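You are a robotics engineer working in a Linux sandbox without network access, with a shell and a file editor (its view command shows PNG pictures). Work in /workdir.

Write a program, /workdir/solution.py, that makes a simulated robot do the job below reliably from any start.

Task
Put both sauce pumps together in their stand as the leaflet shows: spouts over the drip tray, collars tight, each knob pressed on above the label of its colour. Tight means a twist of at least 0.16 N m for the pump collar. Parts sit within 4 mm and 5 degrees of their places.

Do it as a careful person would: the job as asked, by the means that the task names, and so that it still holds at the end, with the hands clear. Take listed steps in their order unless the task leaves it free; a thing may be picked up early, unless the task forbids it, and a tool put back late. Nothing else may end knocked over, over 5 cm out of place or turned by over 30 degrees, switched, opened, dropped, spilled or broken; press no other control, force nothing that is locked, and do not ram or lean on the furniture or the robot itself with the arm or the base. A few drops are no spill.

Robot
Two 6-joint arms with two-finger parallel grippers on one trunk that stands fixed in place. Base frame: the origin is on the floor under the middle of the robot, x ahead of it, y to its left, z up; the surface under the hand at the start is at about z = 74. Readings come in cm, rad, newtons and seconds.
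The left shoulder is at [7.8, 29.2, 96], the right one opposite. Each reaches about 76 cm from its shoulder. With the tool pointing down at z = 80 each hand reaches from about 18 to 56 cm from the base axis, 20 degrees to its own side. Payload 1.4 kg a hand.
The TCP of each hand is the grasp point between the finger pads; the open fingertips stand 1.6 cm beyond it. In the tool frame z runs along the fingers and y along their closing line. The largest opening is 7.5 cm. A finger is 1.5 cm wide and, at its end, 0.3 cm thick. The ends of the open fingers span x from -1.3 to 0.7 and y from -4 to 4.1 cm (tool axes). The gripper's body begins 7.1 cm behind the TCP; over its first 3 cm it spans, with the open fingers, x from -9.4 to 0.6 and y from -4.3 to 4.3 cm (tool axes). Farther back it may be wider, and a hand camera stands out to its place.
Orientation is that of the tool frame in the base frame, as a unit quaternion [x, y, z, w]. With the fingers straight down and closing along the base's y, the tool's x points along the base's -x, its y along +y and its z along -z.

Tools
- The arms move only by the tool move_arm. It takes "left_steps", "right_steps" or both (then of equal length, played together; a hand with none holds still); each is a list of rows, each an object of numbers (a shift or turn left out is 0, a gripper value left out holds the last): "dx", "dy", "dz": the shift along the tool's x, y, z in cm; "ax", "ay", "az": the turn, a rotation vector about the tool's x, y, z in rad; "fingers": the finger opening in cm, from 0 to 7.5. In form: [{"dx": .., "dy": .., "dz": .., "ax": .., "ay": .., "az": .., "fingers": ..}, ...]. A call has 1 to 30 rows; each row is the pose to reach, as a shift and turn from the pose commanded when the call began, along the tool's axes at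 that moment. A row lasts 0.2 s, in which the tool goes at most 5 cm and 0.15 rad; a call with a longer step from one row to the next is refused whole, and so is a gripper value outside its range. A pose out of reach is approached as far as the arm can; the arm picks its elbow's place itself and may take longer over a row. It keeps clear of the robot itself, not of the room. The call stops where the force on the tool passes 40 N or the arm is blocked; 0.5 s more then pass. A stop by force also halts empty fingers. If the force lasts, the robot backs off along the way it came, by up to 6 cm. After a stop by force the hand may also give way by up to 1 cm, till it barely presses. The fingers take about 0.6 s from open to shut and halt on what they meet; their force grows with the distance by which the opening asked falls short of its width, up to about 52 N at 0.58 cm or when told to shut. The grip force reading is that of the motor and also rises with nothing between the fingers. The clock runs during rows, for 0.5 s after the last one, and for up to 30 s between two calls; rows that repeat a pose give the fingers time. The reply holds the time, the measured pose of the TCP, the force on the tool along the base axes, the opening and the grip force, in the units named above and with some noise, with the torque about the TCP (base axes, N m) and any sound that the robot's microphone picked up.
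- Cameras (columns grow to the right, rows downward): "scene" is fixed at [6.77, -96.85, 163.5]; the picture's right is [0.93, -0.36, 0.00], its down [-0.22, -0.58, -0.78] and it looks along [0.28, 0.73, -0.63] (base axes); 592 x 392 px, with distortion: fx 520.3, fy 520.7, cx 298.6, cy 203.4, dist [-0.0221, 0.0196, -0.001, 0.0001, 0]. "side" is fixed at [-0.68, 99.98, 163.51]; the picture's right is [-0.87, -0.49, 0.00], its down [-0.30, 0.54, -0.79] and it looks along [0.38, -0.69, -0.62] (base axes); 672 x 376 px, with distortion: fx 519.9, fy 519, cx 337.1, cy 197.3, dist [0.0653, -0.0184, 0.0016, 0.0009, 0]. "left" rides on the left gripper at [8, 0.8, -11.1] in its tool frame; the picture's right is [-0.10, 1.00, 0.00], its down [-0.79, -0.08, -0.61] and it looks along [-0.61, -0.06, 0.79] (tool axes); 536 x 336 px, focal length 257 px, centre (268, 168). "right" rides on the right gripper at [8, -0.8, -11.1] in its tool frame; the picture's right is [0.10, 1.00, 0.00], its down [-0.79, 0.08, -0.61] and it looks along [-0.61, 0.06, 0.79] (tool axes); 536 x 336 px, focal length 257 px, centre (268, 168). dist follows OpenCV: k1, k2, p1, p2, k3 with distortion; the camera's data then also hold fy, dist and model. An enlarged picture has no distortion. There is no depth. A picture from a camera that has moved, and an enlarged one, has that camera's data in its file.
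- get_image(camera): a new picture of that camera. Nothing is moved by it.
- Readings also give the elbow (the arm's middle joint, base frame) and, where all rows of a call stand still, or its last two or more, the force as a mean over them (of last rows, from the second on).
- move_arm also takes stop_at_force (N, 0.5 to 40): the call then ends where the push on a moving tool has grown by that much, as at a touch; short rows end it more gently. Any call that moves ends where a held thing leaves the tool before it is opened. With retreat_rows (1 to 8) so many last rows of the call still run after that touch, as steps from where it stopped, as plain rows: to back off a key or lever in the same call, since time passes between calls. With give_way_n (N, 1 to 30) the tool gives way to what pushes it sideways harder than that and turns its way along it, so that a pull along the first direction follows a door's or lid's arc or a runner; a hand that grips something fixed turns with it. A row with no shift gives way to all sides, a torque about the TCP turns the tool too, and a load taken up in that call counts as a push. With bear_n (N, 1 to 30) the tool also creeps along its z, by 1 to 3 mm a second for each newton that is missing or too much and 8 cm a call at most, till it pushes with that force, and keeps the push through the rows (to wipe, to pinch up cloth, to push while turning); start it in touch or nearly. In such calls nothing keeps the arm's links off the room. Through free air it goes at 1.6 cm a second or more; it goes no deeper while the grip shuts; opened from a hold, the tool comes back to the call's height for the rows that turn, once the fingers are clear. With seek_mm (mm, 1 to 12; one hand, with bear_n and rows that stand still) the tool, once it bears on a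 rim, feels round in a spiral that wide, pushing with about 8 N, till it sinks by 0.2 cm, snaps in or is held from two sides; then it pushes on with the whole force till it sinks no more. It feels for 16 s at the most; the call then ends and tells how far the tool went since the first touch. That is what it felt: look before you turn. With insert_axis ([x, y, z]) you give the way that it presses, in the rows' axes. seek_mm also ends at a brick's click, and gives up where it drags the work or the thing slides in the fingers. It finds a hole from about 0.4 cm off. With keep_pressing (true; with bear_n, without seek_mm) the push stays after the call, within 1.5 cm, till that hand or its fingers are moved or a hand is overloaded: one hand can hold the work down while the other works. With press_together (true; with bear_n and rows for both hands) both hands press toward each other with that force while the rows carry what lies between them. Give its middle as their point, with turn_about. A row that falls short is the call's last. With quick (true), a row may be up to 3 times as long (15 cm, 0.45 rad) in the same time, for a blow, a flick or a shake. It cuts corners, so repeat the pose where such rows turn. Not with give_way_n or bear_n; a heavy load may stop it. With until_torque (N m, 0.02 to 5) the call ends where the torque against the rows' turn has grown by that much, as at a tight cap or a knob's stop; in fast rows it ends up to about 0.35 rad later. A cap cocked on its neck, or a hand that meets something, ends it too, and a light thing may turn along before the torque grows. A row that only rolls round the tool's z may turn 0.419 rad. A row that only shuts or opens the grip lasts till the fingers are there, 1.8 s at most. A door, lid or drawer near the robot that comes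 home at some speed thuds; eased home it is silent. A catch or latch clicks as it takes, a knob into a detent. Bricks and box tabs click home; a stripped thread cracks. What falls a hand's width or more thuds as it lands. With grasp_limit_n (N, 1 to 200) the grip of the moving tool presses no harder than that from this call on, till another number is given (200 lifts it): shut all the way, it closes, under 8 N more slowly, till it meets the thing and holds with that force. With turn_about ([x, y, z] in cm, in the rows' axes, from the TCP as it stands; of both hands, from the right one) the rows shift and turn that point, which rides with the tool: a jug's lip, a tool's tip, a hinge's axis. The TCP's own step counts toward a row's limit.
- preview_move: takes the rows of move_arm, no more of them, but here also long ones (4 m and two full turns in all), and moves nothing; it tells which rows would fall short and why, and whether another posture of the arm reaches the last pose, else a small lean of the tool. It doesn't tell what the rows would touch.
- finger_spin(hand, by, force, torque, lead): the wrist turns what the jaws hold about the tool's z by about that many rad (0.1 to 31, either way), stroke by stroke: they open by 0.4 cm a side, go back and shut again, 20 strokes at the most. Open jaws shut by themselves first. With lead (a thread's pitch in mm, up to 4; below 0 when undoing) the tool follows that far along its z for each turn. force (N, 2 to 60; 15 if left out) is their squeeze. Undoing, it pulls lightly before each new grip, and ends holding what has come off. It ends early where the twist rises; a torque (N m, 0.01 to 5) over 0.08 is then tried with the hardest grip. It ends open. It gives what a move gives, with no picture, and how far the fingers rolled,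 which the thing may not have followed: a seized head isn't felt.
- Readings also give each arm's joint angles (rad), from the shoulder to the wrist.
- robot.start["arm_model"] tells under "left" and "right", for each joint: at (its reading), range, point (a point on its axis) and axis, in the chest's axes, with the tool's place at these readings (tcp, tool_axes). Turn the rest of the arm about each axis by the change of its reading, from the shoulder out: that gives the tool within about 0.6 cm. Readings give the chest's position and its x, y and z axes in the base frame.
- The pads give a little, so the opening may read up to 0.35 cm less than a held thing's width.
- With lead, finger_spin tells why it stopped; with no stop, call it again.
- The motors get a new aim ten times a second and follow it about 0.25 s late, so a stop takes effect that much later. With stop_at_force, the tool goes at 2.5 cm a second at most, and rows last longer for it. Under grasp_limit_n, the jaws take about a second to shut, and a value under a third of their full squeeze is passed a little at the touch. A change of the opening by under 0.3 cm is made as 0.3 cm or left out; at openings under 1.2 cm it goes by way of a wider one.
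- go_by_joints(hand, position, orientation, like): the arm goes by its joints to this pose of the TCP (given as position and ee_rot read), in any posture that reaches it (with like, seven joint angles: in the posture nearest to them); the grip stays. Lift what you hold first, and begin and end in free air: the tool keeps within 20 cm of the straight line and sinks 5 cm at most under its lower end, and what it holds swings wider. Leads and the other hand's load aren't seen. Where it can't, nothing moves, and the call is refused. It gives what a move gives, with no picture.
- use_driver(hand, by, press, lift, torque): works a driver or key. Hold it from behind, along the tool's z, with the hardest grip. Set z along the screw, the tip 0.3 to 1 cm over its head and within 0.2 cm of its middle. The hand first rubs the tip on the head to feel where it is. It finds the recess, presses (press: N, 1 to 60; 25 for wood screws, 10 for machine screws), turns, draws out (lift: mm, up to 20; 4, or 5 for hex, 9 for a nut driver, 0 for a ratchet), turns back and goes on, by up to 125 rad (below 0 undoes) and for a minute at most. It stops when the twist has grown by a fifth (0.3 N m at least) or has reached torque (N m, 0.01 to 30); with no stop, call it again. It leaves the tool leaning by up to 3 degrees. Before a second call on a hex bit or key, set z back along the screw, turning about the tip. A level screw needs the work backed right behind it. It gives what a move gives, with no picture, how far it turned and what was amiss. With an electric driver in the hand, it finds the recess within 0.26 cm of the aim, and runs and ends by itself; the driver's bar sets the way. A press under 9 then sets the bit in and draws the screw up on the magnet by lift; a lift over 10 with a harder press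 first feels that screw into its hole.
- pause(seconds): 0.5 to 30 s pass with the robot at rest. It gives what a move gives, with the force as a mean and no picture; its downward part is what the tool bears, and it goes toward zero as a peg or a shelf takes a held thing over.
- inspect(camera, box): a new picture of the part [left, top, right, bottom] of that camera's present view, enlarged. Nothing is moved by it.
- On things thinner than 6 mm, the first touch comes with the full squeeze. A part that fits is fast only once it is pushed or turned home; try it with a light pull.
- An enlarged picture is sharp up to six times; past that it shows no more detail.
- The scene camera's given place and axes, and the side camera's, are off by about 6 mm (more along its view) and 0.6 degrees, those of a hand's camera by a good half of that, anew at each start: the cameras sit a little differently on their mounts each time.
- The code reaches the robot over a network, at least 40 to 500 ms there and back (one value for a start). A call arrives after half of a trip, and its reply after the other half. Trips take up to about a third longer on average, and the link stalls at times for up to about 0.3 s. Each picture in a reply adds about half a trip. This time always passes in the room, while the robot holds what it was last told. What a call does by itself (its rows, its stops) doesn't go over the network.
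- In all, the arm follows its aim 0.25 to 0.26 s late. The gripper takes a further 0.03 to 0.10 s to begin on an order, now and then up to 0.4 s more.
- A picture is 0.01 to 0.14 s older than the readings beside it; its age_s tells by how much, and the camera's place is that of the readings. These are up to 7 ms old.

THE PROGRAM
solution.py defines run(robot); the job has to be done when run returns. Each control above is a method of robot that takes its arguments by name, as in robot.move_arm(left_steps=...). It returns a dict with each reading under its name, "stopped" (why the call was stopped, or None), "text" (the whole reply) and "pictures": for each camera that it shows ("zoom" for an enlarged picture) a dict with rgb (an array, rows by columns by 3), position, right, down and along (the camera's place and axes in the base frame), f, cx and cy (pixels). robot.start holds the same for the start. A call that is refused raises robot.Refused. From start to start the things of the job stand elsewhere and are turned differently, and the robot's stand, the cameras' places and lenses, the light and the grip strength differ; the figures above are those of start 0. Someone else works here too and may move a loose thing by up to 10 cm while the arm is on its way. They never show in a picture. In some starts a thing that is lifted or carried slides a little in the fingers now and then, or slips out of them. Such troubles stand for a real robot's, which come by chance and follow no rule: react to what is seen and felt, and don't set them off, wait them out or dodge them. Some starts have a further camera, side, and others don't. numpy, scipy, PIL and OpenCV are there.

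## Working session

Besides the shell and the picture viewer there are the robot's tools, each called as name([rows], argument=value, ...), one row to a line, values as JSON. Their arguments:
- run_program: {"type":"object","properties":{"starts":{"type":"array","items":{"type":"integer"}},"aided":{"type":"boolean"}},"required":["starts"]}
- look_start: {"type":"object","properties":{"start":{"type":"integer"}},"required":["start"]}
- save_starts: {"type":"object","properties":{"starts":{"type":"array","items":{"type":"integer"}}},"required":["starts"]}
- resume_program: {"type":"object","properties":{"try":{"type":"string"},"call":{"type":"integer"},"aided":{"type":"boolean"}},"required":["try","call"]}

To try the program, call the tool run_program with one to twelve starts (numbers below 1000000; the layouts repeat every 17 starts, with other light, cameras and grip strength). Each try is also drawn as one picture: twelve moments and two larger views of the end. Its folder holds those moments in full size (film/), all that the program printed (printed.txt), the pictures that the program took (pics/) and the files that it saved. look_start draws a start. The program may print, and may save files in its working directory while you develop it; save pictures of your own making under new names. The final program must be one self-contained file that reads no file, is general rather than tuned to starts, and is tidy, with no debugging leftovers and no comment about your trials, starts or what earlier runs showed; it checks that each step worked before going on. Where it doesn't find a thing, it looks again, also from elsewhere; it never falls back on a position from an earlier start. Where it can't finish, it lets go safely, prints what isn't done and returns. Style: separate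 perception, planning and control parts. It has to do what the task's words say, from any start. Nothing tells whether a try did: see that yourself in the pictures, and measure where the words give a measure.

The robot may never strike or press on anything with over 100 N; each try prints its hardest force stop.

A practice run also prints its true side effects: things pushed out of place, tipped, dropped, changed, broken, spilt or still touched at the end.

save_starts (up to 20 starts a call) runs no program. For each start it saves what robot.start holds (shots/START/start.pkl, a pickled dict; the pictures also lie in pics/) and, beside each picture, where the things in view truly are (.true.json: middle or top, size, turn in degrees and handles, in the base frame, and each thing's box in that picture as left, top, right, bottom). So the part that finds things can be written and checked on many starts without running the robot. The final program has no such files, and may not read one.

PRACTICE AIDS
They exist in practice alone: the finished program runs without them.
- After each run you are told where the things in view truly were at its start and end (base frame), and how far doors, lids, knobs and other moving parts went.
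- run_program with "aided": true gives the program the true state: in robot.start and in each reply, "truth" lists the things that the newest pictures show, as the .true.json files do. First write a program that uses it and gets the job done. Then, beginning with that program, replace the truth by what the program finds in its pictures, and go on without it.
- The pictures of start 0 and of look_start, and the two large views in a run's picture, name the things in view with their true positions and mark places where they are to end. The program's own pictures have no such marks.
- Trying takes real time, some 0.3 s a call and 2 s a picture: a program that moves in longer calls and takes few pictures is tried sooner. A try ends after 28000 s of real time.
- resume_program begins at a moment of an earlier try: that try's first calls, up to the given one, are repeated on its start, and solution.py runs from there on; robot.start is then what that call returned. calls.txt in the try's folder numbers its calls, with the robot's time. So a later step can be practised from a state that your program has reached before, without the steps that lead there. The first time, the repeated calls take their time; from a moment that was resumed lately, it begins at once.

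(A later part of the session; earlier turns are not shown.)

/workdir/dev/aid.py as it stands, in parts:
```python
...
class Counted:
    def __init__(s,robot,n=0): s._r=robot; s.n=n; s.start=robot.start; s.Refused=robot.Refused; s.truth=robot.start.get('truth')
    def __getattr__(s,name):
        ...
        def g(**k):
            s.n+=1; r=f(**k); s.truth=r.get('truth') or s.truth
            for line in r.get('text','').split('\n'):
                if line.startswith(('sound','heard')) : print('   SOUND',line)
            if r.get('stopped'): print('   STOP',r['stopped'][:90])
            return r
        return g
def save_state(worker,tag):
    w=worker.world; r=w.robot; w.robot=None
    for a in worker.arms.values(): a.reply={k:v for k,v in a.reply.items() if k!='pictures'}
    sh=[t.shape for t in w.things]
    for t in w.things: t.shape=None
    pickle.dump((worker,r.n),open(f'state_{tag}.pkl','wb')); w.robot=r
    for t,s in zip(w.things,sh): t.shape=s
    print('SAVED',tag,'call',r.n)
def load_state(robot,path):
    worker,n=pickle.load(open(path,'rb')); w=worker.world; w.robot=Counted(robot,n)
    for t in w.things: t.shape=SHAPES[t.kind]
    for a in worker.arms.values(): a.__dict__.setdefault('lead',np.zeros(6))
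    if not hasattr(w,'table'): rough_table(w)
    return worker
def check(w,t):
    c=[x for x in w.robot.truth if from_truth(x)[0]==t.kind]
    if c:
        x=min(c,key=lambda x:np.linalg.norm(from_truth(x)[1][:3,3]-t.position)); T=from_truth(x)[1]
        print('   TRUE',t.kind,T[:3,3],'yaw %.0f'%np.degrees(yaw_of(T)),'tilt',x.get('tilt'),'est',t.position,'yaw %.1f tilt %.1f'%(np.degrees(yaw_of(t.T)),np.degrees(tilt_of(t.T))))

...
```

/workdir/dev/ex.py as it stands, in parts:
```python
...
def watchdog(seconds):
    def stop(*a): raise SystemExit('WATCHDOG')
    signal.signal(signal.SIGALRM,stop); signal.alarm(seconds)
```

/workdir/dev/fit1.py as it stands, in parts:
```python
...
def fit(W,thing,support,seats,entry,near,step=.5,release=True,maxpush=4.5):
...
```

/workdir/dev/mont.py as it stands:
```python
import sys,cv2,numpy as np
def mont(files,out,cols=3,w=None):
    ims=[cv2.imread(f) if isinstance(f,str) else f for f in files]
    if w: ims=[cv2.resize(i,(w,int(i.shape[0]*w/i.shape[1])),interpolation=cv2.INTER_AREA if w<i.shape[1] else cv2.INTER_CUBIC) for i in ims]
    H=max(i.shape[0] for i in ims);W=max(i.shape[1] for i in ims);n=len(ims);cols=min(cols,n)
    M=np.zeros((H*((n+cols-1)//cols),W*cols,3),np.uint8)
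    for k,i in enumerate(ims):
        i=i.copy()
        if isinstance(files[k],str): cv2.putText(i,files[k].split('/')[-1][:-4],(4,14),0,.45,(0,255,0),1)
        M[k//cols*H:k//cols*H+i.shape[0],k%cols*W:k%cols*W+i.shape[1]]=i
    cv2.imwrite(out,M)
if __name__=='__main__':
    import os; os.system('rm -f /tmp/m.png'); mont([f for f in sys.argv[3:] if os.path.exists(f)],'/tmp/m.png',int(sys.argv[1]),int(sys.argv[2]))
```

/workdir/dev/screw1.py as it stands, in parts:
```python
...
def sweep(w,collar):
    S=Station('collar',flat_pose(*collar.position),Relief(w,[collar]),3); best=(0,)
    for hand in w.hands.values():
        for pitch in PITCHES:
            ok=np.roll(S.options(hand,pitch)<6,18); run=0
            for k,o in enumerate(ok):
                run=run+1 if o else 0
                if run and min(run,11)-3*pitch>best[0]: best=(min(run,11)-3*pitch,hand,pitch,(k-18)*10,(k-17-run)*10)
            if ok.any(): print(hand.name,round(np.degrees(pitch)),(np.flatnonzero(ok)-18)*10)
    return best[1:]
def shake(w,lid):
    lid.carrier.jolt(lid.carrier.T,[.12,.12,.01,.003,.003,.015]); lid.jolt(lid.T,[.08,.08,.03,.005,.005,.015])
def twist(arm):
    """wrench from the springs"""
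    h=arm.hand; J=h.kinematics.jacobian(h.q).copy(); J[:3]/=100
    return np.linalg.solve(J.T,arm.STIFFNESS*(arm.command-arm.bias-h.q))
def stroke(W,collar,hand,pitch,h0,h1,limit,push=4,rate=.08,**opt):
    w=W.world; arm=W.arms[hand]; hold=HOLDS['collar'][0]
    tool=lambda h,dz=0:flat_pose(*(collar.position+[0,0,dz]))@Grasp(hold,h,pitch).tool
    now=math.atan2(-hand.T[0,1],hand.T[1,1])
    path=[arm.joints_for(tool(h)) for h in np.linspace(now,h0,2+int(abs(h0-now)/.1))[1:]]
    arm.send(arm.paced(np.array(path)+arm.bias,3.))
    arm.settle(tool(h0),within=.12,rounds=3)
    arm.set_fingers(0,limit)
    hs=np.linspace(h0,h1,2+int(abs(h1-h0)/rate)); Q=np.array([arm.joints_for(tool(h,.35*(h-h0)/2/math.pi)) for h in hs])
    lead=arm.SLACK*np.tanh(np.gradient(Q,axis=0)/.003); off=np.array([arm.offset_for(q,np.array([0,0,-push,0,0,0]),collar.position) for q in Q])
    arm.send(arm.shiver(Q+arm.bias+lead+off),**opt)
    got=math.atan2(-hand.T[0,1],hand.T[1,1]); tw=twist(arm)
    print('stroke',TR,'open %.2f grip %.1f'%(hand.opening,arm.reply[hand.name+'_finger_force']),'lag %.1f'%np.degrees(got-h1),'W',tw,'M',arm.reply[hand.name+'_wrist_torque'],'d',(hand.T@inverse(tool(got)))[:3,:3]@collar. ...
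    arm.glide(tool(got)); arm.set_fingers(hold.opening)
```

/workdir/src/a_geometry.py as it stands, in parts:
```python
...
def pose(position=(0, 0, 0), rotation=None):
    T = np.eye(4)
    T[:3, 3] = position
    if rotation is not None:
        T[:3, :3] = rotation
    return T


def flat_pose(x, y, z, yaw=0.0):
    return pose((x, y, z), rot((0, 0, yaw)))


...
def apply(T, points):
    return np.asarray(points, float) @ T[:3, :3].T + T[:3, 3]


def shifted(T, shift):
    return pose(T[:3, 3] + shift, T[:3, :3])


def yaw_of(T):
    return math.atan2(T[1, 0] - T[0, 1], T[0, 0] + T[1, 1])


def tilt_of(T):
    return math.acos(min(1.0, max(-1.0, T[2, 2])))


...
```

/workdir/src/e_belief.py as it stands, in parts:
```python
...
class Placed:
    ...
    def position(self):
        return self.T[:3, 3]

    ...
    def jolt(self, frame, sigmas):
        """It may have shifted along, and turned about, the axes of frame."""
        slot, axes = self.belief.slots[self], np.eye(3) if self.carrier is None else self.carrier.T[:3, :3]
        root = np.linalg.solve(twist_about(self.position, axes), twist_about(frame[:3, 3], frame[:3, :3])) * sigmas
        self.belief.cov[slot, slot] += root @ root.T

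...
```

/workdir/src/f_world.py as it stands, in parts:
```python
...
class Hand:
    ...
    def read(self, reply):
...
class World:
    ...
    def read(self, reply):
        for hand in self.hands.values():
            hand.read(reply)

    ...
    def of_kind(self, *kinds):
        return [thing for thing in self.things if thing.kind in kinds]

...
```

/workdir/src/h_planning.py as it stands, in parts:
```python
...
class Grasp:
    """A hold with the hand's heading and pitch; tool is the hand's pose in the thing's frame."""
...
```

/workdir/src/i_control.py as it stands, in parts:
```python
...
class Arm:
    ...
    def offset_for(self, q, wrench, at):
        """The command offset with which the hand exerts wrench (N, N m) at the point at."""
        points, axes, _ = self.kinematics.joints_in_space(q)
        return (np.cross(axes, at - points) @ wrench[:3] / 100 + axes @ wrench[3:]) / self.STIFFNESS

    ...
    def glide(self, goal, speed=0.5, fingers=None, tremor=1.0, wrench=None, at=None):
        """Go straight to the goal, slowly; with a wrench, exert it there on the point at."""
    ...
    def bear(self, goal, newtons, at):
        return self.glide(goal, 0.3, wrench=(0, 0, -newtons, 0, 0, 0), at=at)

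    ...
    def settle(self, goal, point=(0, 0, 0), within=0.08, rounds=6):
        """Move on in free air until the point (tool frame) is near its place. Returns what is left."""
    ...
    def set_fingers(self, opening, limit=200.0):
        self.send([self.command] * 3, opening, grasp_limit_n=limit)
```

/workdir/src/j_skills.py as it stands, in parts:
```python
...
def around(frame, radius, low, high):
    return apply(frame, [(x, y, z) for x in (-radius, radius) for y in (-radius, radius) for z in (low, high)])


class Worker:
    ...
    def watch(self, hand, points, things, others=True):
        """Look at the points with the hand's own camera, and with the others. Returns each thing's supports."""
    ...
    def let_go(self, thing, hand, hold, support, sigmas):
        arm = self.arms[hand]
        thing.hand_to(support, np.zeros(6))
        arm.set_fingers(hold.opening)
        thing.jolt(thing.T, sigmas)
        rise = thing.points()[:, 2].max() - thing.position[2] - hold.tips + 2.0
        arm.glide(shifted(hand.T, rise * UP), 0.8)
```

resume_program(try="021_start0", call=522, aided=true)

```text
start 0: the program ran to its end; ended at 1356 s after 93 calls; force stops 0; side effects: none; picture: runs/022_start0/film.png
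truly, at the start (base frame, cm): sauce jar middle [51.1, 17.2, 78.0], turned -96.0 degrees; pump lid middle [58.8, 34.0, 76.8], turned -5.0 degrees; pump barrel middle [38.3, 44.0, 79.0], turned -165.0 degrees; pump plunger middle [40.5, 31.2, 81.1], turned -90.0 degrees; sauce jar middle [50.1, -18.0, 78.0], turned -85.0 degrees; pump lid middle [69.8, -31.9, 76.8], turned 120.0 degrees; pump barrel middle [33.7, 26.4, 79.0], turned -94.0 degrees; pump plunger middle [40.5, 20.2, 81.1], turned -90.0 degrees; drip tray middle [35.2, 4.0, 74.9], turned -96.0 degrees; pump collar middle [39.3, -21.9, 75.4], turned 99.0 degrees; red pump knob middle [40.6, -28.7, 75.5], turned -77.0 degrees; pump collar middle [34.8, -14.4, 75.4], turned 107.0 degrees; yellow pump knob middle [32.8, -31.2, 75.5], turned -146.0 degrees
truly, at the end (base frame, cm): sauce jar middle [56.4, 6.9, 78.4], turned -90.0 degrees; pump lid middle [54.8, 6.9, 84.5], turned -90.0 degrees; pump barrel middle [57.8, 7.0, 80.6], turned 156.0 degrees; pump plunger middle [57.7, 7.0, 82.9], turned -110.0 degrees; sauce jar middle [56.5, -4.0, 78.4], turned -91.0 degrees; pump lid middle [54.8, -4.0, 84.5], turned -90.0 degrees; pump barrel middle [57.8, -4.0, 80.6], turned -145.0 degrees; pump plunger middle [57.9, -4.0, 82.9], turned -106.0 degrees; drip tray middle [47.6, 1.5, 75.3], turned -90.0 degrees; pump collar middle [57.9, -4.1, 84.8], turned -166.0 degrees; red pump knob middle [40.6, -28.7, 75.5], turned -77.0 degrees; pump collar middle [34.8, -14.4, 75.4], turned 107.0 degrees; yellow pump knob middle [32.8, -31.2, 75.5], turned -146.0 degrees; sauce pump leaflet middle [78.7, -0.2, 87.3], turned -84.0 degrees; herb dip pot middle [49.5, 47.5, 75.1], turned -80.0 degrees; pizza box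 lid flap middle [46.5, 58.9, 74.1], turned to 0.0 degrees (shut 90.0, open 0.0)
truly, parts that move: pizza box lid flap turns from 90 (shut) to 0 (open) degrees: 0 at the start, 0 to 0 on the way, 0 at the end
1 W [ 6.57  4.52 -2.47 -0.94  1.7  -0.47] M [0.05, -0.04, 0.02] d [-0.16 -0.05 -0.21]
   TRUE collar [57.9 -3.9 83.8] yaw -42 tilt 0 est [57.96 -4.02 83.83] yaw 166.1 tilt 0.1
   TRUE lid [56.65 -3.83 81.7 ] yaw -4 tilt 0 est [56.74 -3.94 81.71] yaw -3.7 tilt 0.2
stroke [2.2, 0.6] open 4.46 grip 9.8 lag -0.0 W [-4.31 -2.76 -5.66  0.59 -1.26  0.32] M [0.07, 0.03, 0.1] d [-0.22  0.03 -0.17]
   TRUE collar [57.9 -4.  83.8] yaw -113 tilt 0 est [57.92 -3.99 83.8 ] yaw 166.4 tilt 0.1
   TRUE lid [56.65 -3.9  81.7 ] yaw -3 tilt 0 est [56.71 -3.92 81.72] yaw -3.5 tilt 0.2
SAVED half call 565
stroke [2.0, 1.9, 1.2] open 4.43 grip 9.5 lag -0.1 W [-13.85  -8.33  -7.38   1.74  -3.71   0.88] M [0.12, 0.14, 0.03] d [-0.17 -0.02 -0.46]
   TRUE collar [57.7 -4.  83.7] yaw -177 tilt 0 est [57.77 -3.98 83.77] yaw 167.3 tilt 0.3
   TRUE lid [56.45 -3.96 81.7 ] yaw -2 tilt 0 est [56.55 -3.93 81.73] yaw -2.6 tilt 0.2
stroke [3.4, 0.9] open 4.54 grip 10.7 lag -0.3 W [-12.4   -8.06  -7.42   1.71  -3.35   0.92] M [0.04, 0.02, -0.01] d [-0.12 -0.04 -0.23]
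   TRUE collar [57.8 -4.  83.7] yaw 113 tilt 0 est [57.93 -4.03 83.69] yaw 167.0 tilt 0.1
   TRUE lid [56.65 -3.9  81.7 ] yaw -3 tilt 0 est [56.71 -3.97 81.72] yaw -2.9 tilt 0.2
stroke [3.4, 0.5] open 4.54 grip 8.9 lag -0.0 W [-5.19 -3.35 -5.29  0.74 -1.42  0.38] M [0.1, -0.16, 0.01] d [-0.24 -0.12 -0.36]
   TRUE collar [57.8 -4.1 83.6] yaw 42 tilt 0 est [57.83 -4.1  83.62] yaw 168.1 tilt 0.2
   TRUE lid [56.55 -4.06 81.7 ] yaw -2 tilt 0 est [56.61 -4.05 81.72] yaw -1.9 tilt 0.2
stroke [3.7, 0.8] open 4.43 grip 9.8 lag -0.3 W [-6.06 -3.66 -5.7   0.77 -1.72  0.46] M [0.16, -0.07, 0.03] d [-0.29 -0.06 -0.39]
   TRUE collar [57.8 -4.1 83.6] yaw -26 tilt 0 est [57.87 -4.17 83.56] yaw 169.4 tilt 0.1
   TRUE lid [56.55 -4.1  81.7 ] yaw 0 tilt 0 est [56.65 -4.15 81.71] yaw -0.5 tilt 0.2
stroke [3.4, 1.4, 0.6] open 4.54 grip 10.7 lag 0.1 W [ 4.32  3.11 -2.75 -0.69  1.17 -0.35] M [0.03, 0.03, 0.05] d [-0.05  0.04 -0.3 ]
   TRUE collar [58.  -4.1 83.5] yaw -96 tilt 0 est [57.99 -4.2  83.5 ] yaw 168.7 tilt 0.2
   TRUE lid [56.75 -4.13 81.7 ] yaw -1 tilt 0 est [56.76 -4.16 81.71] yaw -1.1 tilt 0.3
stroke [3.1, 0.8] open 4.54 grip 11.1 lag -0.1 W [ 4.85  3.45 -2.83 -0.75  1.26 -0.36] M [0.02, -0.05, 0.03] d [-0.12 -0.01 -0.31]
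   TRUE collar [57.9 -4.1 83.4] yaw -166 tilt 0 est [57.92 -4.09 83.44] yaw 169.9 tilt 0.1
   TRUE lid [56.65 -4.   81.7 ] yaw 0 tilt 0 est [56.7  -4.09 81.72] yaw -0.0 tilt 0.2
SAVED screwed call 615
129.5828733444214
```

```bash
cd /workdir; cat runs/022_start0/printed.txt
```

```text
   TRUE collar [58.  -3.5 84. ] yaw 169 tilt 0 est [58.02 -3.5  84.05] yaw 169.6 tilt 0.1
left 38 [-40 -30 -20]
left 42 [-50 -40 -30 -20 -10   0]
left 46 [-30 -20 -10   0]
left 50 [-30 -20 -10   0  10]
left 54 [-80 -30 -20 -10   0  10]
left 58 [-80 -30 -20 -10   0  10  20]
left 62 [-20 -10   0  10  20]
left 66 [-20 -10   0  10  20]
right 30 [10 20 30 40]
right 34 [-10   0  10  20  30  40  50  60]
right 38 [-10   0  10  20  30  40  50]
right 42 [-20 -10   0  10  20  30  40  50]
right 46 [-20 -10   0  10  20  30  40  50  80]
right 50 [-30 -20 -10   0  10  20  30  40  80]
right 54 [-30 -20 -10   0  10  20  30  80]
right 58 [-30 -20 -10   0  10  20  30  80  90]
right 62 [-20 -10   0  10  20  80  90]
right 66 [-20 -10   0  10  20  80  90]
right 70 [80 90]
right 34.0 60 -10
stroke [3.6, 3.5, 1.7, 2.4] open 4.46 grip 9.6 lag -0.4 W [20.96 14.31  1.32 -2.95  5.48 -1.47] M [0.15, -0.09, 0.02] d [-0.28 -0.43 -0.33]
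   TRUE collar [57.8 -3.8 84. ] yaw 97 tilt 0 est [57.88 -3.8  83.96] yaw 166.1 tilt 0.1
   TRUE lid [56.65 -3.73 81.7 ] yaw -4 tilt 0 est [56.67 -3.71 81.72] yaw -3.7 tilt 0.1
stroke [3.1, 1.2] open 4.54 grip 8.6 lag 0.1 W [-1.43 -0.36 -4.25  0.07 -0.42  0.03] M [0.03, 0.06, 0.0] d [-0.21 -0.15 -0.42]
   TRUE collar [57.8 -3.9 83.9] yaw 28 tilt 0 est [57.85 -3.89 83.92] yaw 165.9 tilt 0.1
   TRUE lid [56.55 -3.83 81.7 ] yaw -4 tilt 0 est [56.64 -3.81 81.72] yaw -3.9 tilt 0.2
stroke [1.9, 1.0] open 4.57 grip 7.5 lag -0.1 W [ 6.57  4.52 -2.47 -0.94  1.7  -0.47] M [0.05, -0.04, 0.02] d [-0.16 -0.05 -0.21]
   TRUE collar [57.9 -3.9 83.8] yaw -42 tilt 0 est [57.96 -4.02 83.83] yaw 166.1 tilt 0.1
   TRUE lid [56.65 -3.83 81.7 ] yaw -4 tilt 0 est [56.74 -3.94 81.71] yaw -3.7 tilt 0.2
stroke [2.2, 0.6] open 4.46 grip 9.8 lag -0.0 W [-4.31 -2.76 -5.66  0.59 -1.26  0.32] M [0.07, 0.03, 0.1] d [-0.22  0.03 -0.17]
   TRUE collar [57.9 -4.  83.8] yaw -113 tilt 0 est [57.92 -3.99 83.8 ] yaw 166.4 tilt 0.1
   TRUE lid [56.65 -3.9  81.7 ] yaw -3 tilt 0 est [56.71 -3.92 81.72] yaw -3.5 tilt 0.2
SAVED half call 565
stroke [2.0, 1.9, 1.2] open 4.43 grip 9.5 lag -0.1 W [-13.85  -8.33  -7.38   1.74  -3.71   0.88] M [0.12, 0.14, 0.03] d [-0.17 -0.02 -0.46]
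   TRUE collar [57.7 -4.  83.7] yaw -177 tilt 0 est [57.77 -3.98 83.77] yaw 167.3 tilt 0.3
   TRUE lid [56.45 -3.96 81.7 ] yaw -2 tilt 0 est [56.55 -3.93 81.73] yaw -2.6 tilt 0.2
stroke [3.4, 0.9] open 4.54 grip 10.7 lag -0.3 W [-12.4   -8.06  -7.42   1.71  -3.35   0.92] M [0.04, 0.02, -0.01] d [-0.12 -0.04 -0.23]
   TRUE collar [57.8 -4.  83.7] yaw 113 tilt 0 est [57.93 -4.03 83.69] yaw 167.0 tilt 0.1
   TRUE lid [56.65 -3.9  81.7 ] yaw -3 tilt 0 est [56.71 -3.97 81.72] yaw -2.9 tilt 0.2
stroke [3.4, 0.5] open 4.54 grip 8.9 lag -0.0 W [-5.19 -3.35 -5.29  0.74 -1.42  0.38] M [0.1, -0.16, 0.01] d [-0.24 -0.12 -0.36]
   TRUE collar [57.8 -4.1 83.6] yaw 42 tilt 0 est [57.83 -4.1  83.62] yaw 168.1 tilt 0.2
   TRUE lid [56.55 -4.06 81.7 ] yaw -2 tilt 0 est [56.61 -4.05 81.72] yaw -1.9 tilt 0.2
stroke [3.7, 0.8] open 4.43 grip 9.8 lag -0.3 W [-6.06 -3.66 -5.7   0.77 -1.72  0.46] M [0.16, -0.07, 0.03] d [-0.29 -0.06 -0.39]
   TRUE collar [57.8 -4.1 83.6] yaw -26 tilt 0 est [57.87 -4.17 83.56] yaw 169.4 tilt 0.1
   TRUE lid [56.55 -4.1  81.7 ] yaw 0 tilt 0 est [56.65 -4.15 81.71] yaw -0.5 tilt 0.2
stroke [3.4, 1.4, 0.6] open 4.54 grip 10.7 lag 0.1 W [ 4.32  3.11 -2.75 -0.69  1.17 -0.35] M [0.03, 0.03, 0.05] d [-0.05  0.04 -0.3 ]
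   TRUE collar [58.  -4.1 83.5] yaw -96 tilt 0 est [57.99 -4.2  83.5 ] yaw 168.7 tilt 0.2
   TRUE lid [56.75 -4.13 81.7 ] yaw -1 tilt 0 est [56.76 -4.16 81.71] yaw -1.1 tilt 0.3
stroke [3.1, 0.8] open 4.54 grip 11.1 lag -0.1 W [ 4.85  3.45 -2.83 -0.75  1.26 -0.36] M [0.02, -0.05, 0.03] d [-0.12 -0.01 -0.31]
   TRUE collar [57.9 -4.1 83.4] yaw -166 tilt 0 est [57.92 -4.09 83.44] yaw 169.9 tilt 0.1
   TRUE lid [56.65 -4.   81.7 ] yaw 0 tilt 0 est [56.7  -4.09 81.72] yaw -0.0 tilt 0.2
SAVED screwed call 615
129.5828733444214
```

```bash
cd /workdir
python3 - <<'E'
p='dev/screw1.py'; s=open(p).read()
a=s.index("def twist(arm)"); b=s.index("def stroke")
s=s[:a]+'''def twist(arm,at):
    h=arm.hand; A=np.array([arm.offset_for(h.q,e,at) for e in np.eye(6)]).T; P=np.diag(np.square([4,4,5,.15,.15,1.]))
    return P@A.T@np.linalg.solve(A@P@A.T+np.diag(np.square([.002,.004,.003,.003,.002,.002])),arm.command-arm.bias-arm.lead-h.q)
'''+s[b:]
s=s.replace("tw=twist(arm)","arm.lead=lead[-1]; tw=twist(arm,collar.position)").replace("            if ok.any(): print(hand.name,round(np.degrees(pitch)),(np.flatnonzero(ok)-18)*10)\n","")
open(p,'w').write(s)
E
cat > solution.py <<'E'
import sys; sys.path.insert(0,'/workdir/dev')
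from screw1 import *
def run(robot):
    watchdog(1500); t0=time.time(); VERBOSE[0]=False
    W=load_state(robot,'/workdir/runs/022_start0/state_screwed.pkl'); w=W.world
    st=w.of_kind('stand')[0]; lid=w.of_kind('lid')[1]; c=W.cur['thing']; hand=W.cur['hand']; arm=W.arms[hand]
    pitch=np.radians(34); h0,h1=np.radians(60),np.radians(-10)
    for k in range(7):
        stroke(W,c,hand,pitch,h0,h1,10)
        shake(w,lid); c.jolt(c.T,[.02,.02,.08,.003,.003,0]); W.watch(hand,around(c.T,7,-4,6),[c,lid,st],others=k%3==0); check(w,c); check(w,lid)
        save_state(W,f's{k}')
    print(time.time()-t0)
E
```

```text
(no output)
```

resume_program(try="022_start0", call=615, aided=true)

```text
start 0: the program ran to its end; ended at 1521 s after 63 calls; force stops 0; side effects: none; picture: runs/023_start0/film.png
truly, at the start (base frame, cm): sauce jar middle [51.1, 17.2, 78.0], turned -96.0 degrees; pump lid middle [58.8, 34.0, 76.8], turned -5.0 degrees; pump barrel middle [38.3, 44.0, 79.0], turned -165.0 degrees; pump plunger middle [40.5, 31.2, 81.1], turned -90.0 degrees; sauce jar middle [50.1, -18.0, 78.0], turned -85.0 degrees; pump lid middle [69.8, -31.9, 76.8], turned 120.0 degrees; pump barrel middle [33.7, 26.4, 79.0], turned -94.0 degrees; pump plunger middle [40.5, 20.2, 81.1], turned -90.0 degrees; drip tray middle [35.2, 4.0, 74.9], turned -96.0 degrees; pump collar middle [39.3, -21.9, 75.4], turned 99.0 degrees; red pump knob middle [40.6, -28.7, 75.5], turned -77.0 degrees; pump collar middle [34.8, -14.4, 75.4], turned 107.0 degrees; yellow pump knob middle [32.8, -31.2, 75.5], turned -146.0 degrees
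truly, at the end (base frame, cm): sauce jar middle [56.4, 6.9, 78.4], turned -90.0 degrees; pump lid middle [54.8, 6.9, 84.5], turned -90.0 degrees; pump barrel middle [57.8, 7.0, 80.6], turned 156.0 degrees; pump plunger middle [57.7, 7.0, 82.9], turned -110.0 degrees; sauce jar middle [56.5, -3.8, 78.4], turned -92.0 degrees; pump lid middle [54.5, -3.6, 84.5], turned -95.0 degrees; pump plunger middle [57.5, -3.9, 82.9], turned -104.0 degrees; drip tray middle [47.6, 1.5, 75.3], turned -90.0 degrees; pump collar middle [57.6, -3.9, 84.8], turned 164.0 degrees; red pump knob middle [40.6, -28.7, 75.5], turned -77.0 degrees; pump collar middle [34.8, -14.4, 75.4], turned 107.0 degrees; yellow pump knob middle [32.8, -31.2, 75.5], turned -146.0 degrees; sauce pump leaflet middle [78.7, -0.2, 87.3], turned -84.0 degrees; herb dip pot middle [49.5, 47.5, 75.1], turned -80.0 degrees; pizza box lid flap middle [46.5, 58.9, 74.1], turned to 0.0 degrees (shut 90.0, open 0.0); chilli dip pot middle [60.5, 47.5, 75.1], turned -105.0 degrees
truly, parts that move: pizza box lid flap turns from 90 (shut) to 0 (open) degrees: 0 at the start, 0 to 0 on the way, 0 at the end
stroke [3.4, 0.4] open 4.50 grip 12.1 lag 2.1 W [-0.14  0.27 -3.78 -0.06 -0.07 -0.37] M [0.09, 0.09, 0.45] d [-0.34  0.22 -0.31]
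   TRUE collar [57.7 -3.9 83.4] yaw 164 tilt 0 est [57.79 -3.96 83.41] yaw 166.6 tilt 0.1
   TRUE lid [56.54 -3.76 81.7 ] yaw -5 tilt 0 est [56.61 -3.89 81.72] yaw -3.3 tilt 0.2
SAVED s0 call 625
stroke [2.6, 0.3] open 4.50 grip 12.7 lag 2.1 W [-0.7   0.48 -2.8  -0.12 -0.13 -0.42] M [0.14, 0.01, 0.4] d [-0.47  0.06 -0.86]
   TRUE collar [57.6 -3.9 83.4] yaw 164 tilt 0 est [57.68 -3.98 83.45] yaw 164.9 tilt 0.2
   TRUE lid [56.34 -3.76 81.7 ] yaw -5 tilt 0 est [56.5  -3.87 81.72] yaw -5.0 tilt 0.0
SAVED s1 call 632
stroke [2.8, 1.4, 0.9] open 4.50 grip 9.7 lag 2.0 W [-0.21  0.44 -3.17 -0.11 -0.12 -0.37] M [0.04, 0.17, 0.38] d [-0.58  0.04 -0.7 ]
   TRUE collar [57.6 -4.  83.4] yaw 165 tilt 0 est [57.66 -4.03 83.43] yaw 165.8 tilt 0.1
   TRUE lid [56.35 -3.93 81.7 ] yaw -4 tilt 0 est [56.46 -3.94 81.71] yaw -4.2 tilt 0.2
SAVED s2 call 640
stroke [1.3, 1.4, 2.4, 1.4] open 4.50 grip 12.4 lag 2.3 W [-0.53 -0.04 -2.47 -0.04 -0.04 -0.4 ] M [0.09, 0.06, 0.41] d [-0.52  0.22 -0.84]
   TRUE collar [57.6 -3.9 83.4] yaw 164 tilt 0 est [57.6  -3.96 83.42] yaw 164.9 tilt 0.1
   TRUE lid [56.34 -3.86 81.7 ] yaw -5 tilt 0 est [56.41 -3.85 81.72] yaw -4.9 tilt 0.1
SAVED s3 call 652
stroke [2.5, 1.5, 1.3, 1.0] open 4.50 grip 9.6 lag 1.7 W [-0.44  0.02 -2.39 -0.08 -0.01 -0.31] M [0.09, -0.04, 0.34] d [-0.52  0.13 -0.83]
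   TRUE collar [57.6 -3.9 83.4] yaw 164 tilt 0 est [57.65 -3.97 83.41] yaw 164.8 tilt 0.0
   TRUE lid [56.34 -3.76 81.7 ] yaw -5 tilt 0 est [56.44 -3.86 81.71] yaw -5.1 tilt 0.1
SAVED s4 call 661
stroke [2.3, 0.7] open 4.50 grip 11.8 lag 1.4 W [-0.99  0.23 -2.67 -0.07 -0.05 -0.3 ] M [-0.05, 0.22, 0.28] d [-0.12  0.12 -0.57]
   TRUE collar [57.6 -3.9 83.4] yaw 164 tilt 0 est [57.64 -3.96 83.42] yaw 164.8 tilt 0.0
   TRUE lid [56.34 -3.76 81.7 ] yaw -5 tilt 0 est [56.43 -3.85 81.71] yaw -5.1 tilt 0.1
SAVED s5 call 668
stroke [2.6, 0.6] open 4.54 grip 9.9 lag 1.7 W [-0.37 -0.01 -2.91 -0.05 -0.01 -0.3 ] M [0.14, -0.05, 0.37] d [-0.37  0.17 -0.63]
   TRUE collar [57.6 -3.9 83.4] yaw 164 tilt 0 est [57.63 -3.95 83.42] yaw 164.9 tilt 0.1
   TRUE lid [56.34 -3.76 81.7 ] yaw -5 tilt 0 est [56.42 -3.84 81.72] yaw -5.0 tilt 0.1
SAVED s6 call 678
77.77812767028809
```

```bash
cd /workdir; cat runs/023_start0/printed.txt
```

```text
stroke [3.4, 0.4] open 4.50 grip 12.1 lag 2.1 W [-0.14  0.27 -3.78 -0.06 -0.07 -0.37] M [0.09, 0.09, 0.45] d [-0.34  0.22 -0.31]
   TRUE collar [57.7 -3.9 83.4] yaw 164 tilt 0 est [57.79 -3.96 83.41] yaw 166.6 tilt 0.1
   TRUE lid [56.54 -3.76 81.7 ] yaw -5 tilt 0 est [56.61 -3.89 81.72] yaw -3.3 tilt 0.2
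SAVED s0 call 625
stroke [2.6, 0.3] open 4.50 grip 12.7 lag 2.1 W [-0.7   0.48 -2.8  -0.12 -0.13 -0.42] M [0.14, 0.01, 0.4] d [-0.47  0.06 -0.86]
   TRUE collar [57.6 -3.9 83.4] yaw 164 tilt 0 est [57.68 -3.98 83.45] yaw 164.9 tilt 0.2
   TRUE lid [56.34 -3.76 81.7 ] yaw -5 tilt 0 est [56.5  -3.87 81.72] yaw -5.0 tilt 0.0
SAVED s1 call 632
stroke [2.8, 1.4, 0.9] open 4.50 grip 9.7 lag 2.0 W [-0.21  0.44 -3.17 -0.11 -0.12 -0.37] M [0.04, 0.17, 0.38] d [-0.58  0.04 -0.7 ]
   TRUE collar [57.6 -4.  83.4] yaw 165 tilt 0 est [57.66 -4.03 83.43] yaw 165.8 tilt 0.1
   TRUE lid [56.35 -3.93 81.7 ] yaw -4 tilt 0 est [56.46 -3.94 81.71] yaw -4.2 tilt 0.2
SAVED s2 call 640
stroke [1.3, 1.4, 2.4, 1.4] open 4.50 grip 12.4 lag 2.3 W [-0.53 -0.04 -2.47 -0.04 -0.04 -0.4 ] M [0.09, 0.06, 0.41] d [-0.52  0.22 -0.84]
   TRUE collar [57.6 -3.9 83.4] yaw 164 tilt 0 est [57.6  -3.96 83.42] yaw 164.9 tilt 0.1
   TRUE lid [56.34 -3.86 81.7 ] yaw -5 tilt 0 est [56.41 -3.85 81.72] yaw -4.9 tilt 0.1
SAVED s3 call 652
stroke [2.5, 1.5, 1.3, 1.0] open 4.50 grip 9.6 lag 1.7 W [-0.44  0.02 -2.39 -0.08 -0.01 -0.31] M [0.09, -0.04, 0.34] d [-0.52  0.13 -0.83]
   TRUE collar [57.6 -3.9 83.4] yaw 164 tilt 0 est [57.65 -3.97 83.41] yaw 164.8 tilt 0.0
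   TRUE lid [56.34 -3.76 81.7 ] yaw -5 tilt 0 est [56.44 -3.86 81.71] yaw -5.1 tilt 0.1
SAVED s4 call 661
stroke [2.3, 0.7] open 4.50 grip 11.8 lag 1.4 W [-0.99  0.23 -2.67 -0.07 -0.05 -0.3 ] M [-0.05, 0.22, 0.28] d [-0.12  0.12 -0.57]
   TRUE collar [57.6 -3.9 83.4] yaw 164 tilt 0 est [57.64 -3.96 83.42] yaw 164.8 tilt 0.0
   TRUE lid [56.34 -3.76 81.7 ] yaw -5 tilt 0 est [56.43 -3.85 81.71] yaw -5.1 tilt 0.1
SAVED s5 call 668
stroke [2.6, 0.6] open 4.54 grip 9.9 lag 1.7 W [-0.37 -0.01 -2.91 -0.05 -0.01 -0.3 ] M [0.14, -0.05, 0.37] d [-0.37  0.17 -0.63]
   TRUE collar [57.6 -3.9 83.4] yaw 164 tilt 0 est [57.63 -3.95 83.42] yaw 164.9 tilt 0.1
   TRUE lid [56.34 -3.76 81.7 ] yaw -5 tilt 0 est [56.42 -3.84 81.72] yaw -5.0 tilt 0.1
SAVED s6 call 678
77.77812767028809
```

```bash
cd /workdir
python3 - <<'E'
p='dev/aid.py'; s=open(p).read()
s=s.replace("""            for line in r.get('text','').split('\\n'):
                if line.startswith(('sound','heard')) : print('   SOUND',line)
""","""            for key in r:
                if key not in s.keys:
                    if s.keys and 'truth' not in key: print('   NEWKEY',key,str(r[key])[:100])
                    if 'sound' not in key and 'hear' not in key: s.new.add(key)
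            s.keys|=s.new
            for line in r.get('text','').split('\\n'):
                if any(x in line.lower() for x in ('sound','heard','click','thud','crack')) : print('   SOUND',line[:200])
""").replace("s._r=robot; s.n=n;","s._r=robot; s.n=n; s.keys=set(); s.new=set();")
open(p,'w').write(s)
E
cat > solution.py <<'E'
import sys; sys.path.insert(0,'/workdir/dev')
from screw1 import *
def run(robot):
    watchdog(1500); t0=time.time(); VERBOSE[0]=False
    W=load_state(robot,'/workdir/runs/023_start0/state_s6.pkl'); w=W.world
    st=w.of_kind('stand')[0]; lid=w.of_kind('lid')[1]; c=W.cur['thing']; hand=W.cur['hand']; arm=W.arms[hand]; pl=w.of_kind('plunger')[1]
    hold=HOLDS['collar'][0]; pitch=np.radians(38)
    tool=lambda p,h:flat_pose(*p)@Grasp(hold,h,pitch).tool
    arm.settle(tool(c.position,0.1),within=.1); arm.set_fingers(0,10); print(arm.reply['text'])
    nom=apply(st.T,[NECK_X,-BAY_Y,0]); nom[2]=c.position[2]; print('nominal',nom,yaw_of(st.T))
    arm.bear(tool(nom,.1+yaw_of(st.T)-yaw_of(lid.T)),1.5,c.position); arm.set_fingers(6.2); arm.glide(shifted(hand.T,7*UP),.8)
    shake(w,lid); lid.jolt(lid.T,[0,0,0,0,0,.05]); W.watch(hand,around(c.T,7,-4,6),[c,lid,st,pl]); check(w,c); check(w,lid)
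    knob=[k for k in w.of_kind('knob') if k.colour=='yellow'][0]
    fit(W,knob,pl,[pose((0,0,11.9))],1.5,[st,lid,c,pl],release=False,maxpush=0)
    save_state(W,'knob')
    goal=hand.T.copy(); z0=knob.position.copy()
    for F in (5,8,11,14,18,22,26):
        goal=shifted(goal,(hand.T[2,3]-goal[2,3])*UP)
        arm.bear(goal,F,knob.position); print(F,knob.position-z0,np.degrees(tilt_of(knob.T)),arm.reply[hand.name+'_wrist_force'])
        w.robot.get_image(camera='scene'); check(w,knob)
    arm.glide(shifted(goal,(hand.T[2,3]-goal[2,3])*UP)); W.let_go(knob,hand,HOLDS['knob'][0],pl,[.05,.05,.3,.01,.01,0]); W.watch(hand,around(c.T,7,-4,9),[c,lid,st,pl,knob]); check(w,knob); print(knob.value[:3,3])
    print(time.time()-t0)
E
```

```text
(no output)
```

resume_program(try="023_start0", call=678, aided=true)

```text
start 0: the program ran to its end; ended at 1688 s after 66 calls; force stops 0; side effects: none; picture: runs/024_start0/film.png
truly, at the start (base frame, cm): sauce jar middle [51.1, 17.2, 78.0], turned -96.0 degrees; pump lid middle [58.8, 34.0, 76.8], turned -5.0 degrees; pump barrel middle [38.3, 44.0, 79.0], turned -165.0 degrees; pump plunger middle [40.5, 31.2, 81.1], turned -90.0 degrees; sauce jar middle [50.1, -18.0, 78.0], turned -85.0 degrees; pump lid middle [69.8, -31.9, 76.8], turned 120.0 degrees; pump barrel middle [33.7, 26.4, 79.0], turned -94.0 degrees; pump plunger middle [40.5, 20.2, 81.1], turned -90.0 degrees; drip tray middle [35.2, 4.0, 74.9], turned -96.0 degrees; pump collar middle [39.3, -21.9, 75.4], turned 99.0 degrees; red pump knob middle [40.6, -28.7, 75.5], turned -77.0 degrees; pump collar middle [34.8, -14.4, 75.4], turned 107.0 degrees; yellow pump knob middle [32.8, -31.2, 75.5], turned -146.0 degrees
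truly, at the end (base frame, cm): sauce jar middle [56.4, 6.9, 78.4], turned -90.0 degrees; pump lid middle [54.8, 6.9, 84.5], turned -90.0 degrees; pump barrel middle [57.8, 7.0, 80.6], turned 156.0 degrees; pump plunger middle [57.7, 7.0, 82.9], turned -110.0 degrees; sauce jar middle [56.6, -3.9, 78.4], turned -91.0 degrees; pump lid middle [54.8, -3.9, 84.5], turned -91.0 degrees; pump plunger middle [57.9, -3.9, 82.9], turned -100.0 degrees; drip tray middle [47.6, 1.5, 75.3], turned -90.0 degrees; pump collar middle [57.9, -3.9, 84.8], turned 168.0 degrees; red pump knob middle [40.6, -28.7, 75.5], turned -77.0 degrees; pump collar middle [34.8, -14.4, 75.4], turned 107.0 degrees; yellow pump knob middle [57.9, -3.9, 89.9], turned -50.0 degrees; sauce pump leaflet middle [78.7, -0.2, 87.3], turned -84.0 degrees; herb dip pot middle [49.5, 47.5, 75.1], turned -80.0 degrees; pizza box lid flap middle [46.5, 58.9, 74.1], turned to 0.0 degrees (shut 90.0, open 0.0); chilli dip pot middle [60.5, 47.5, 75.1], turned -105.0 degrees
truly, parts that move: pizza box lid flap turns from 90 (shut) to 0 (open) degrees: 0 at the start, 0 to 0 on the way, 0 at the end; pizza box right lid wing turns from 90 (shut) to 0 (open) degrees: 0 at the start, 0 to 0 on the way, 0 at the end
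 tilt 0 est [57.92 -3.83 90.25] yaw -49.5 tilt 0.3
   down [-0.02 -0.02  1.18] [ 0.15 -0.01] 0.8
   down [-0.01 -0.01  0.38] [-0.12 -0.01] 0.8
   down [-0.26  0.05  0.34] [0.57 0.24] 0.5805060704534355
   bear [0.04 0.01 0.25] [-0.18  0.15]
   NEWKEY 2.49 times; it has an f, cx and cy of its own 
   NEWKEY 6.01 times; it has an f, cx and cy of its own 
   end [ 0.11 -0.03  0.3 ]
   TRUE knob [57.8 -3.8 88.5] yaw -50 tilt 0 est [57.82 -3.83 88.55] yaw -49.5 tilt 0.2
SAVED knob call 720
5 [ 0.03 -0.04 -0.06] 0.16003656752929327 [2.4, 1.0, 5.8]
   NEWKEY taken 
   TRUE knob [57.8 -3.9 88.5] yaw -50 tilt 0 est [57.84 -3.87 88.49] yaw -49.5 tilt 0.2
8 [-0.09 -0.18 -0.16] 0.40841914844197535 [2.0, 2.2, 8.1]
   TRUE knob [57.7 -3.9 88.5] yaw -50 tilt 0 est [57.73 -4.02 88.39] yaw -49.6 tilt 0.4
11 [-0.26  0.02 -0.33] 0.41981717232847826 [3.6, 1.0, 11.1]
   TRUE knob [57.8 -3.9 88.5] yaw -50 tilt 0 est [57.56 -3.81 88.22] yaw -49.5 tilt 0.4
   NEWKEY heard snap
   NEWKEY stops so far 1
   NEWKEY stopped in row 21 (right hand) the arm was blocked; the commanded pose is now the measured one
   SOUND heard: snap
   STOP stopped in row 21 (right hand): the arm was blocked; the commanded pose is now the measure
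14 [0.16 0.14 0.  ] 0.7900033159405894 [-0.3, -0.8, 0.5]
   TRUE knob [57.9 -3.8 88.4] yaw -50 tilt 1 est [57.97 -3.7  88.55] yaw -49.6 tilt 0.8
   NEWKEY stopped in row 30 (right hand) the arm was blocked; the commanded pose is now the measured one
   STOP stopped in row 30 (right hand): the arm was blocked; the commanded pose is now the measure
18 [ 0.13  0.22 -0.06] 0.5410511431952557 [1.1, 0.9, 2.0]
   TRUE knob [58.  -3.8 88.4] yaw -50 tilt 0 est [57.95 -3.62 88.49] yaw -49.6 tilt 0.5
   STOP stopped in row 30 (right hand): the arm was blocked; the commanded pose is now the measure
22 [ 0.14  0.   -0.09] 1.2948831886090622 [2.7, 0.8, 3.3]
   TRUE knob [57.9 -3.9 88.4] yaw -50 tilt 1 est [57.95 -3.83 88.46] yaw -49.5 tilt 1.3
   STOP stopped in row 30 (right hand): the arm was blocked; the commanded pose is now the measure
26 [ 0.12  0.13 -0.12] 0.9902162216767436 [1.3, 0.8, 2.7]
   TRUE knob [58.  -3.9 88.4] yaw -50 tilt 1 est [57.94 -3.7  88.43] yaw -49.7 tilt 1.0
   NEWKEY 1.45 times; it has an f, cx and cy of its own 
   NEWKEY 4.40 times; it has an f, cx and cy of its own 
   NEWKEY 4.30 times; it has an f, cx and cy of its own 
   TRUE knob [57.9 -3.9 88.4] yaw -50 tilt 0 est [57.88 -3.9  88.44] yaw -49.3 tilt 0.1
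[ 0.12 -0.   12.1 ]
72.52330470085144
```

```bash
cd /workdir; head -c 3500 runs/024_start0/printed.txt
```

```text
   NEWKEY left_mean force [0.05, -0.05, -0.06]
   NEWKEY right_mean force [2.91, 1.62, -0.14]
clock: 1542.6
left_position: [25.93, 33.67, 96.88]
left_ee_rot: [0.354, 0.83, -0.133, 0.41]
left_wrist_force: [0.8, 0.1, 0.2]
left_mean force: [0.05, -0.05, -0.06]
left_wrist_torque: [0.01, -0.02, -0.03]
left_opening: 2.95
left_finger_force: 0.0
left_joint angles: [-0.698, -0.513, 0.0, 2.363, 1.101, 0.695, -1.417]
left_elbow: [-2.41, 22.99, 118.99]
right_position: [57.21, -3.82, 85.86]
right_ee_rot: [-0.038, 0.943, 0.034, 0.328]
right_wrist_force: [3.1, 1.9, 0.7]
right_mean force: [2.91, 1.62, -0.14]
right_wrist_torque: [0.02, 0.03, 0.01]
right_opening: 4.5
right_finger_force: 10.9
right_joint angles: [0.511, 0.857, 0.0, 1.183, 0.463, 1.796, 0.354]
right_elbow: [25.1, -19.32, 113.3]
right joints allow a turn about the tool's z of: [1.745, -2.443]
chest position: [0.0, -0.01, 95.98]
chest axes: [[1.0, 0.0, 0.0], [0.0, 1.0, 0.0], [0.0, 0.0, 1.0]]
nominal [57.7  -3.81 83.42] -9.057781043776834e-05
   NEWKEY 1.43 times; it has an f, cx and cy of its own 
   NEWKEY 5.21 times; it has an f, cx and cy of its own 
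   NEWKEY 5.18 times; it has an f, cx and cy of its own 
   NEWKEY 4.86 times; it has an f, cx and cy of its own 
   TRUE collar [57.8 -3.9 83.4] yaw 170 tilt 0 est [57.79 -3.86 83.44] yaw 170.3 tilt 0.1
   TRUE lid [56.55 -3.87 81.7 ] yaw 1 tilt 0 est [56.56 -3.87 81.74] yaw 0.5 tilt 0.1
PLAN knob [(2.8, 'right', 46, -66, 30, array([58., -4.]), -120)] 0.7
   NEWKEY 4.39 times; it has an f, cx and cy of its own 
   NEWKEY 4.91 times; it has an f, cx and cy of its own 
   closed 3.64 51.7
   settle [1.2, 0.7]
   NEWKEY 4.90 times; it has an f, cx and cy of its own 
   TRUE knob [ 32.6 -31.2  77.7] yaw -146 tilt 1 est [ 32.65 -31.33  77.75] yaw -145.9 tilt 0.4
   NEWKEY 1.73 times; it has an f, cx and cy of its own 
   NEWKEY 1.88 times; it has an f, cx and cy of its own 
   NEWKEY 6.00 times; it has an f, cx and cy of its own 
   doubt [0.18 0.16 0.11] [0.28 0.28 4.03]
   settle [2.1, 0.9, 0.6] [0.   0.06 2.  ]
   TRUE knob [57.9 -3.9 90.2] yaw -50 tilt 0 est [57.92 -3.83 90.25] yaw -49.5 tilt 0.3
   down [-0.02 -0.02  1.18] [ 0.15 -0.01] 0.8
   down [-0.01 -0.01  0.38] [-0.12 -0.01] 0.8
   down [-0.26  0.05  0.34] [0.57 0.24] 0.5805060704534355
   bear [0.04 0.01 0.25] [-0.18  0.15]
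   NEWKEY 2.49 times; it has an f, cx and cy of its own 
   NEWKEY 6.01 times; it has an f, cx and cy of its own 
   end [ 0.11 -0.03  0.3 ]
   TRUE knob [57.8 -3.8 88.5] yaw -50 tilt 0 est [57.82 -3.83 88.55] yaw -49.5 tilt 0.2
SAVED knob call 720
5 [ 0.03 -0.04 -0.06] 0.16003656752929327 [2.4, 1.0, 5.8]
   NEWKEY taken 
   TRUE knob [57.8 -3.9 88.5] yaw -50 tilt 0 est [57.84 -3.87 88.49] yaw -49.5 tilt 0.2
8 [-0.09 -0.18 -0.16] 0.40841914844197535 [2.0, 2.2, 8.1]
   TRUE knob [57.7 -3.9 88.5] yaw -50 tilt 0 est [57.73 -4.02 88.39] yaw -49.6 tilt 0.4
11 [-0.26  0.02 -0.33] 0.41981717232847826 [3.6, 1.0, 11.1]
   TRUE knob [57.8 -3.9 88.5] yaw -50 tilt 0 est [57.56 -3.81 88.22] yaw -49.5 tilt 0.4
   NEWKEY heard snap
   NEWKEY stops so far 1
   NEWKEY stopped in row 21 (right hand) the arm was blocked; the commanded pose is now the measured one
   SOUND heard: snap
   STOP stopped in row 21 (right hand): the arm was blocked; the commanded pose is now the measure
14 [0.16 0.14 0.  ] 0.7900033159405894 [-0.3, -0.8, 0.5]
   TRUE knob [57.9 -3.8 88.4] yaw -50 tilt 1 est [57.97 -3.7  88.55] yaw -49.6 tilt 0.8
   NEWKEY stopped in row 30 (right hand) the arm was blocked
```

```bash
cd /workdir
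ls shots/0 shots/0/pics; python3 dev/mont.py 4 470 $(for i in 1 2 3 4 5 6 7 8 9 10 11 12 13 14 15 16; do ls shots/$i/pics/*scene.png; done)
```

```text
shots/0:
pics
start.pkl

shots/0/pics:
000_left.json
000_left.png
000_left.true.json
000_right.json
000_right.png
000_right.true.json
000_scene.json
000_scene.png
000_scene.true.json
000_side.json
000_side.png
000_side.true.json
```

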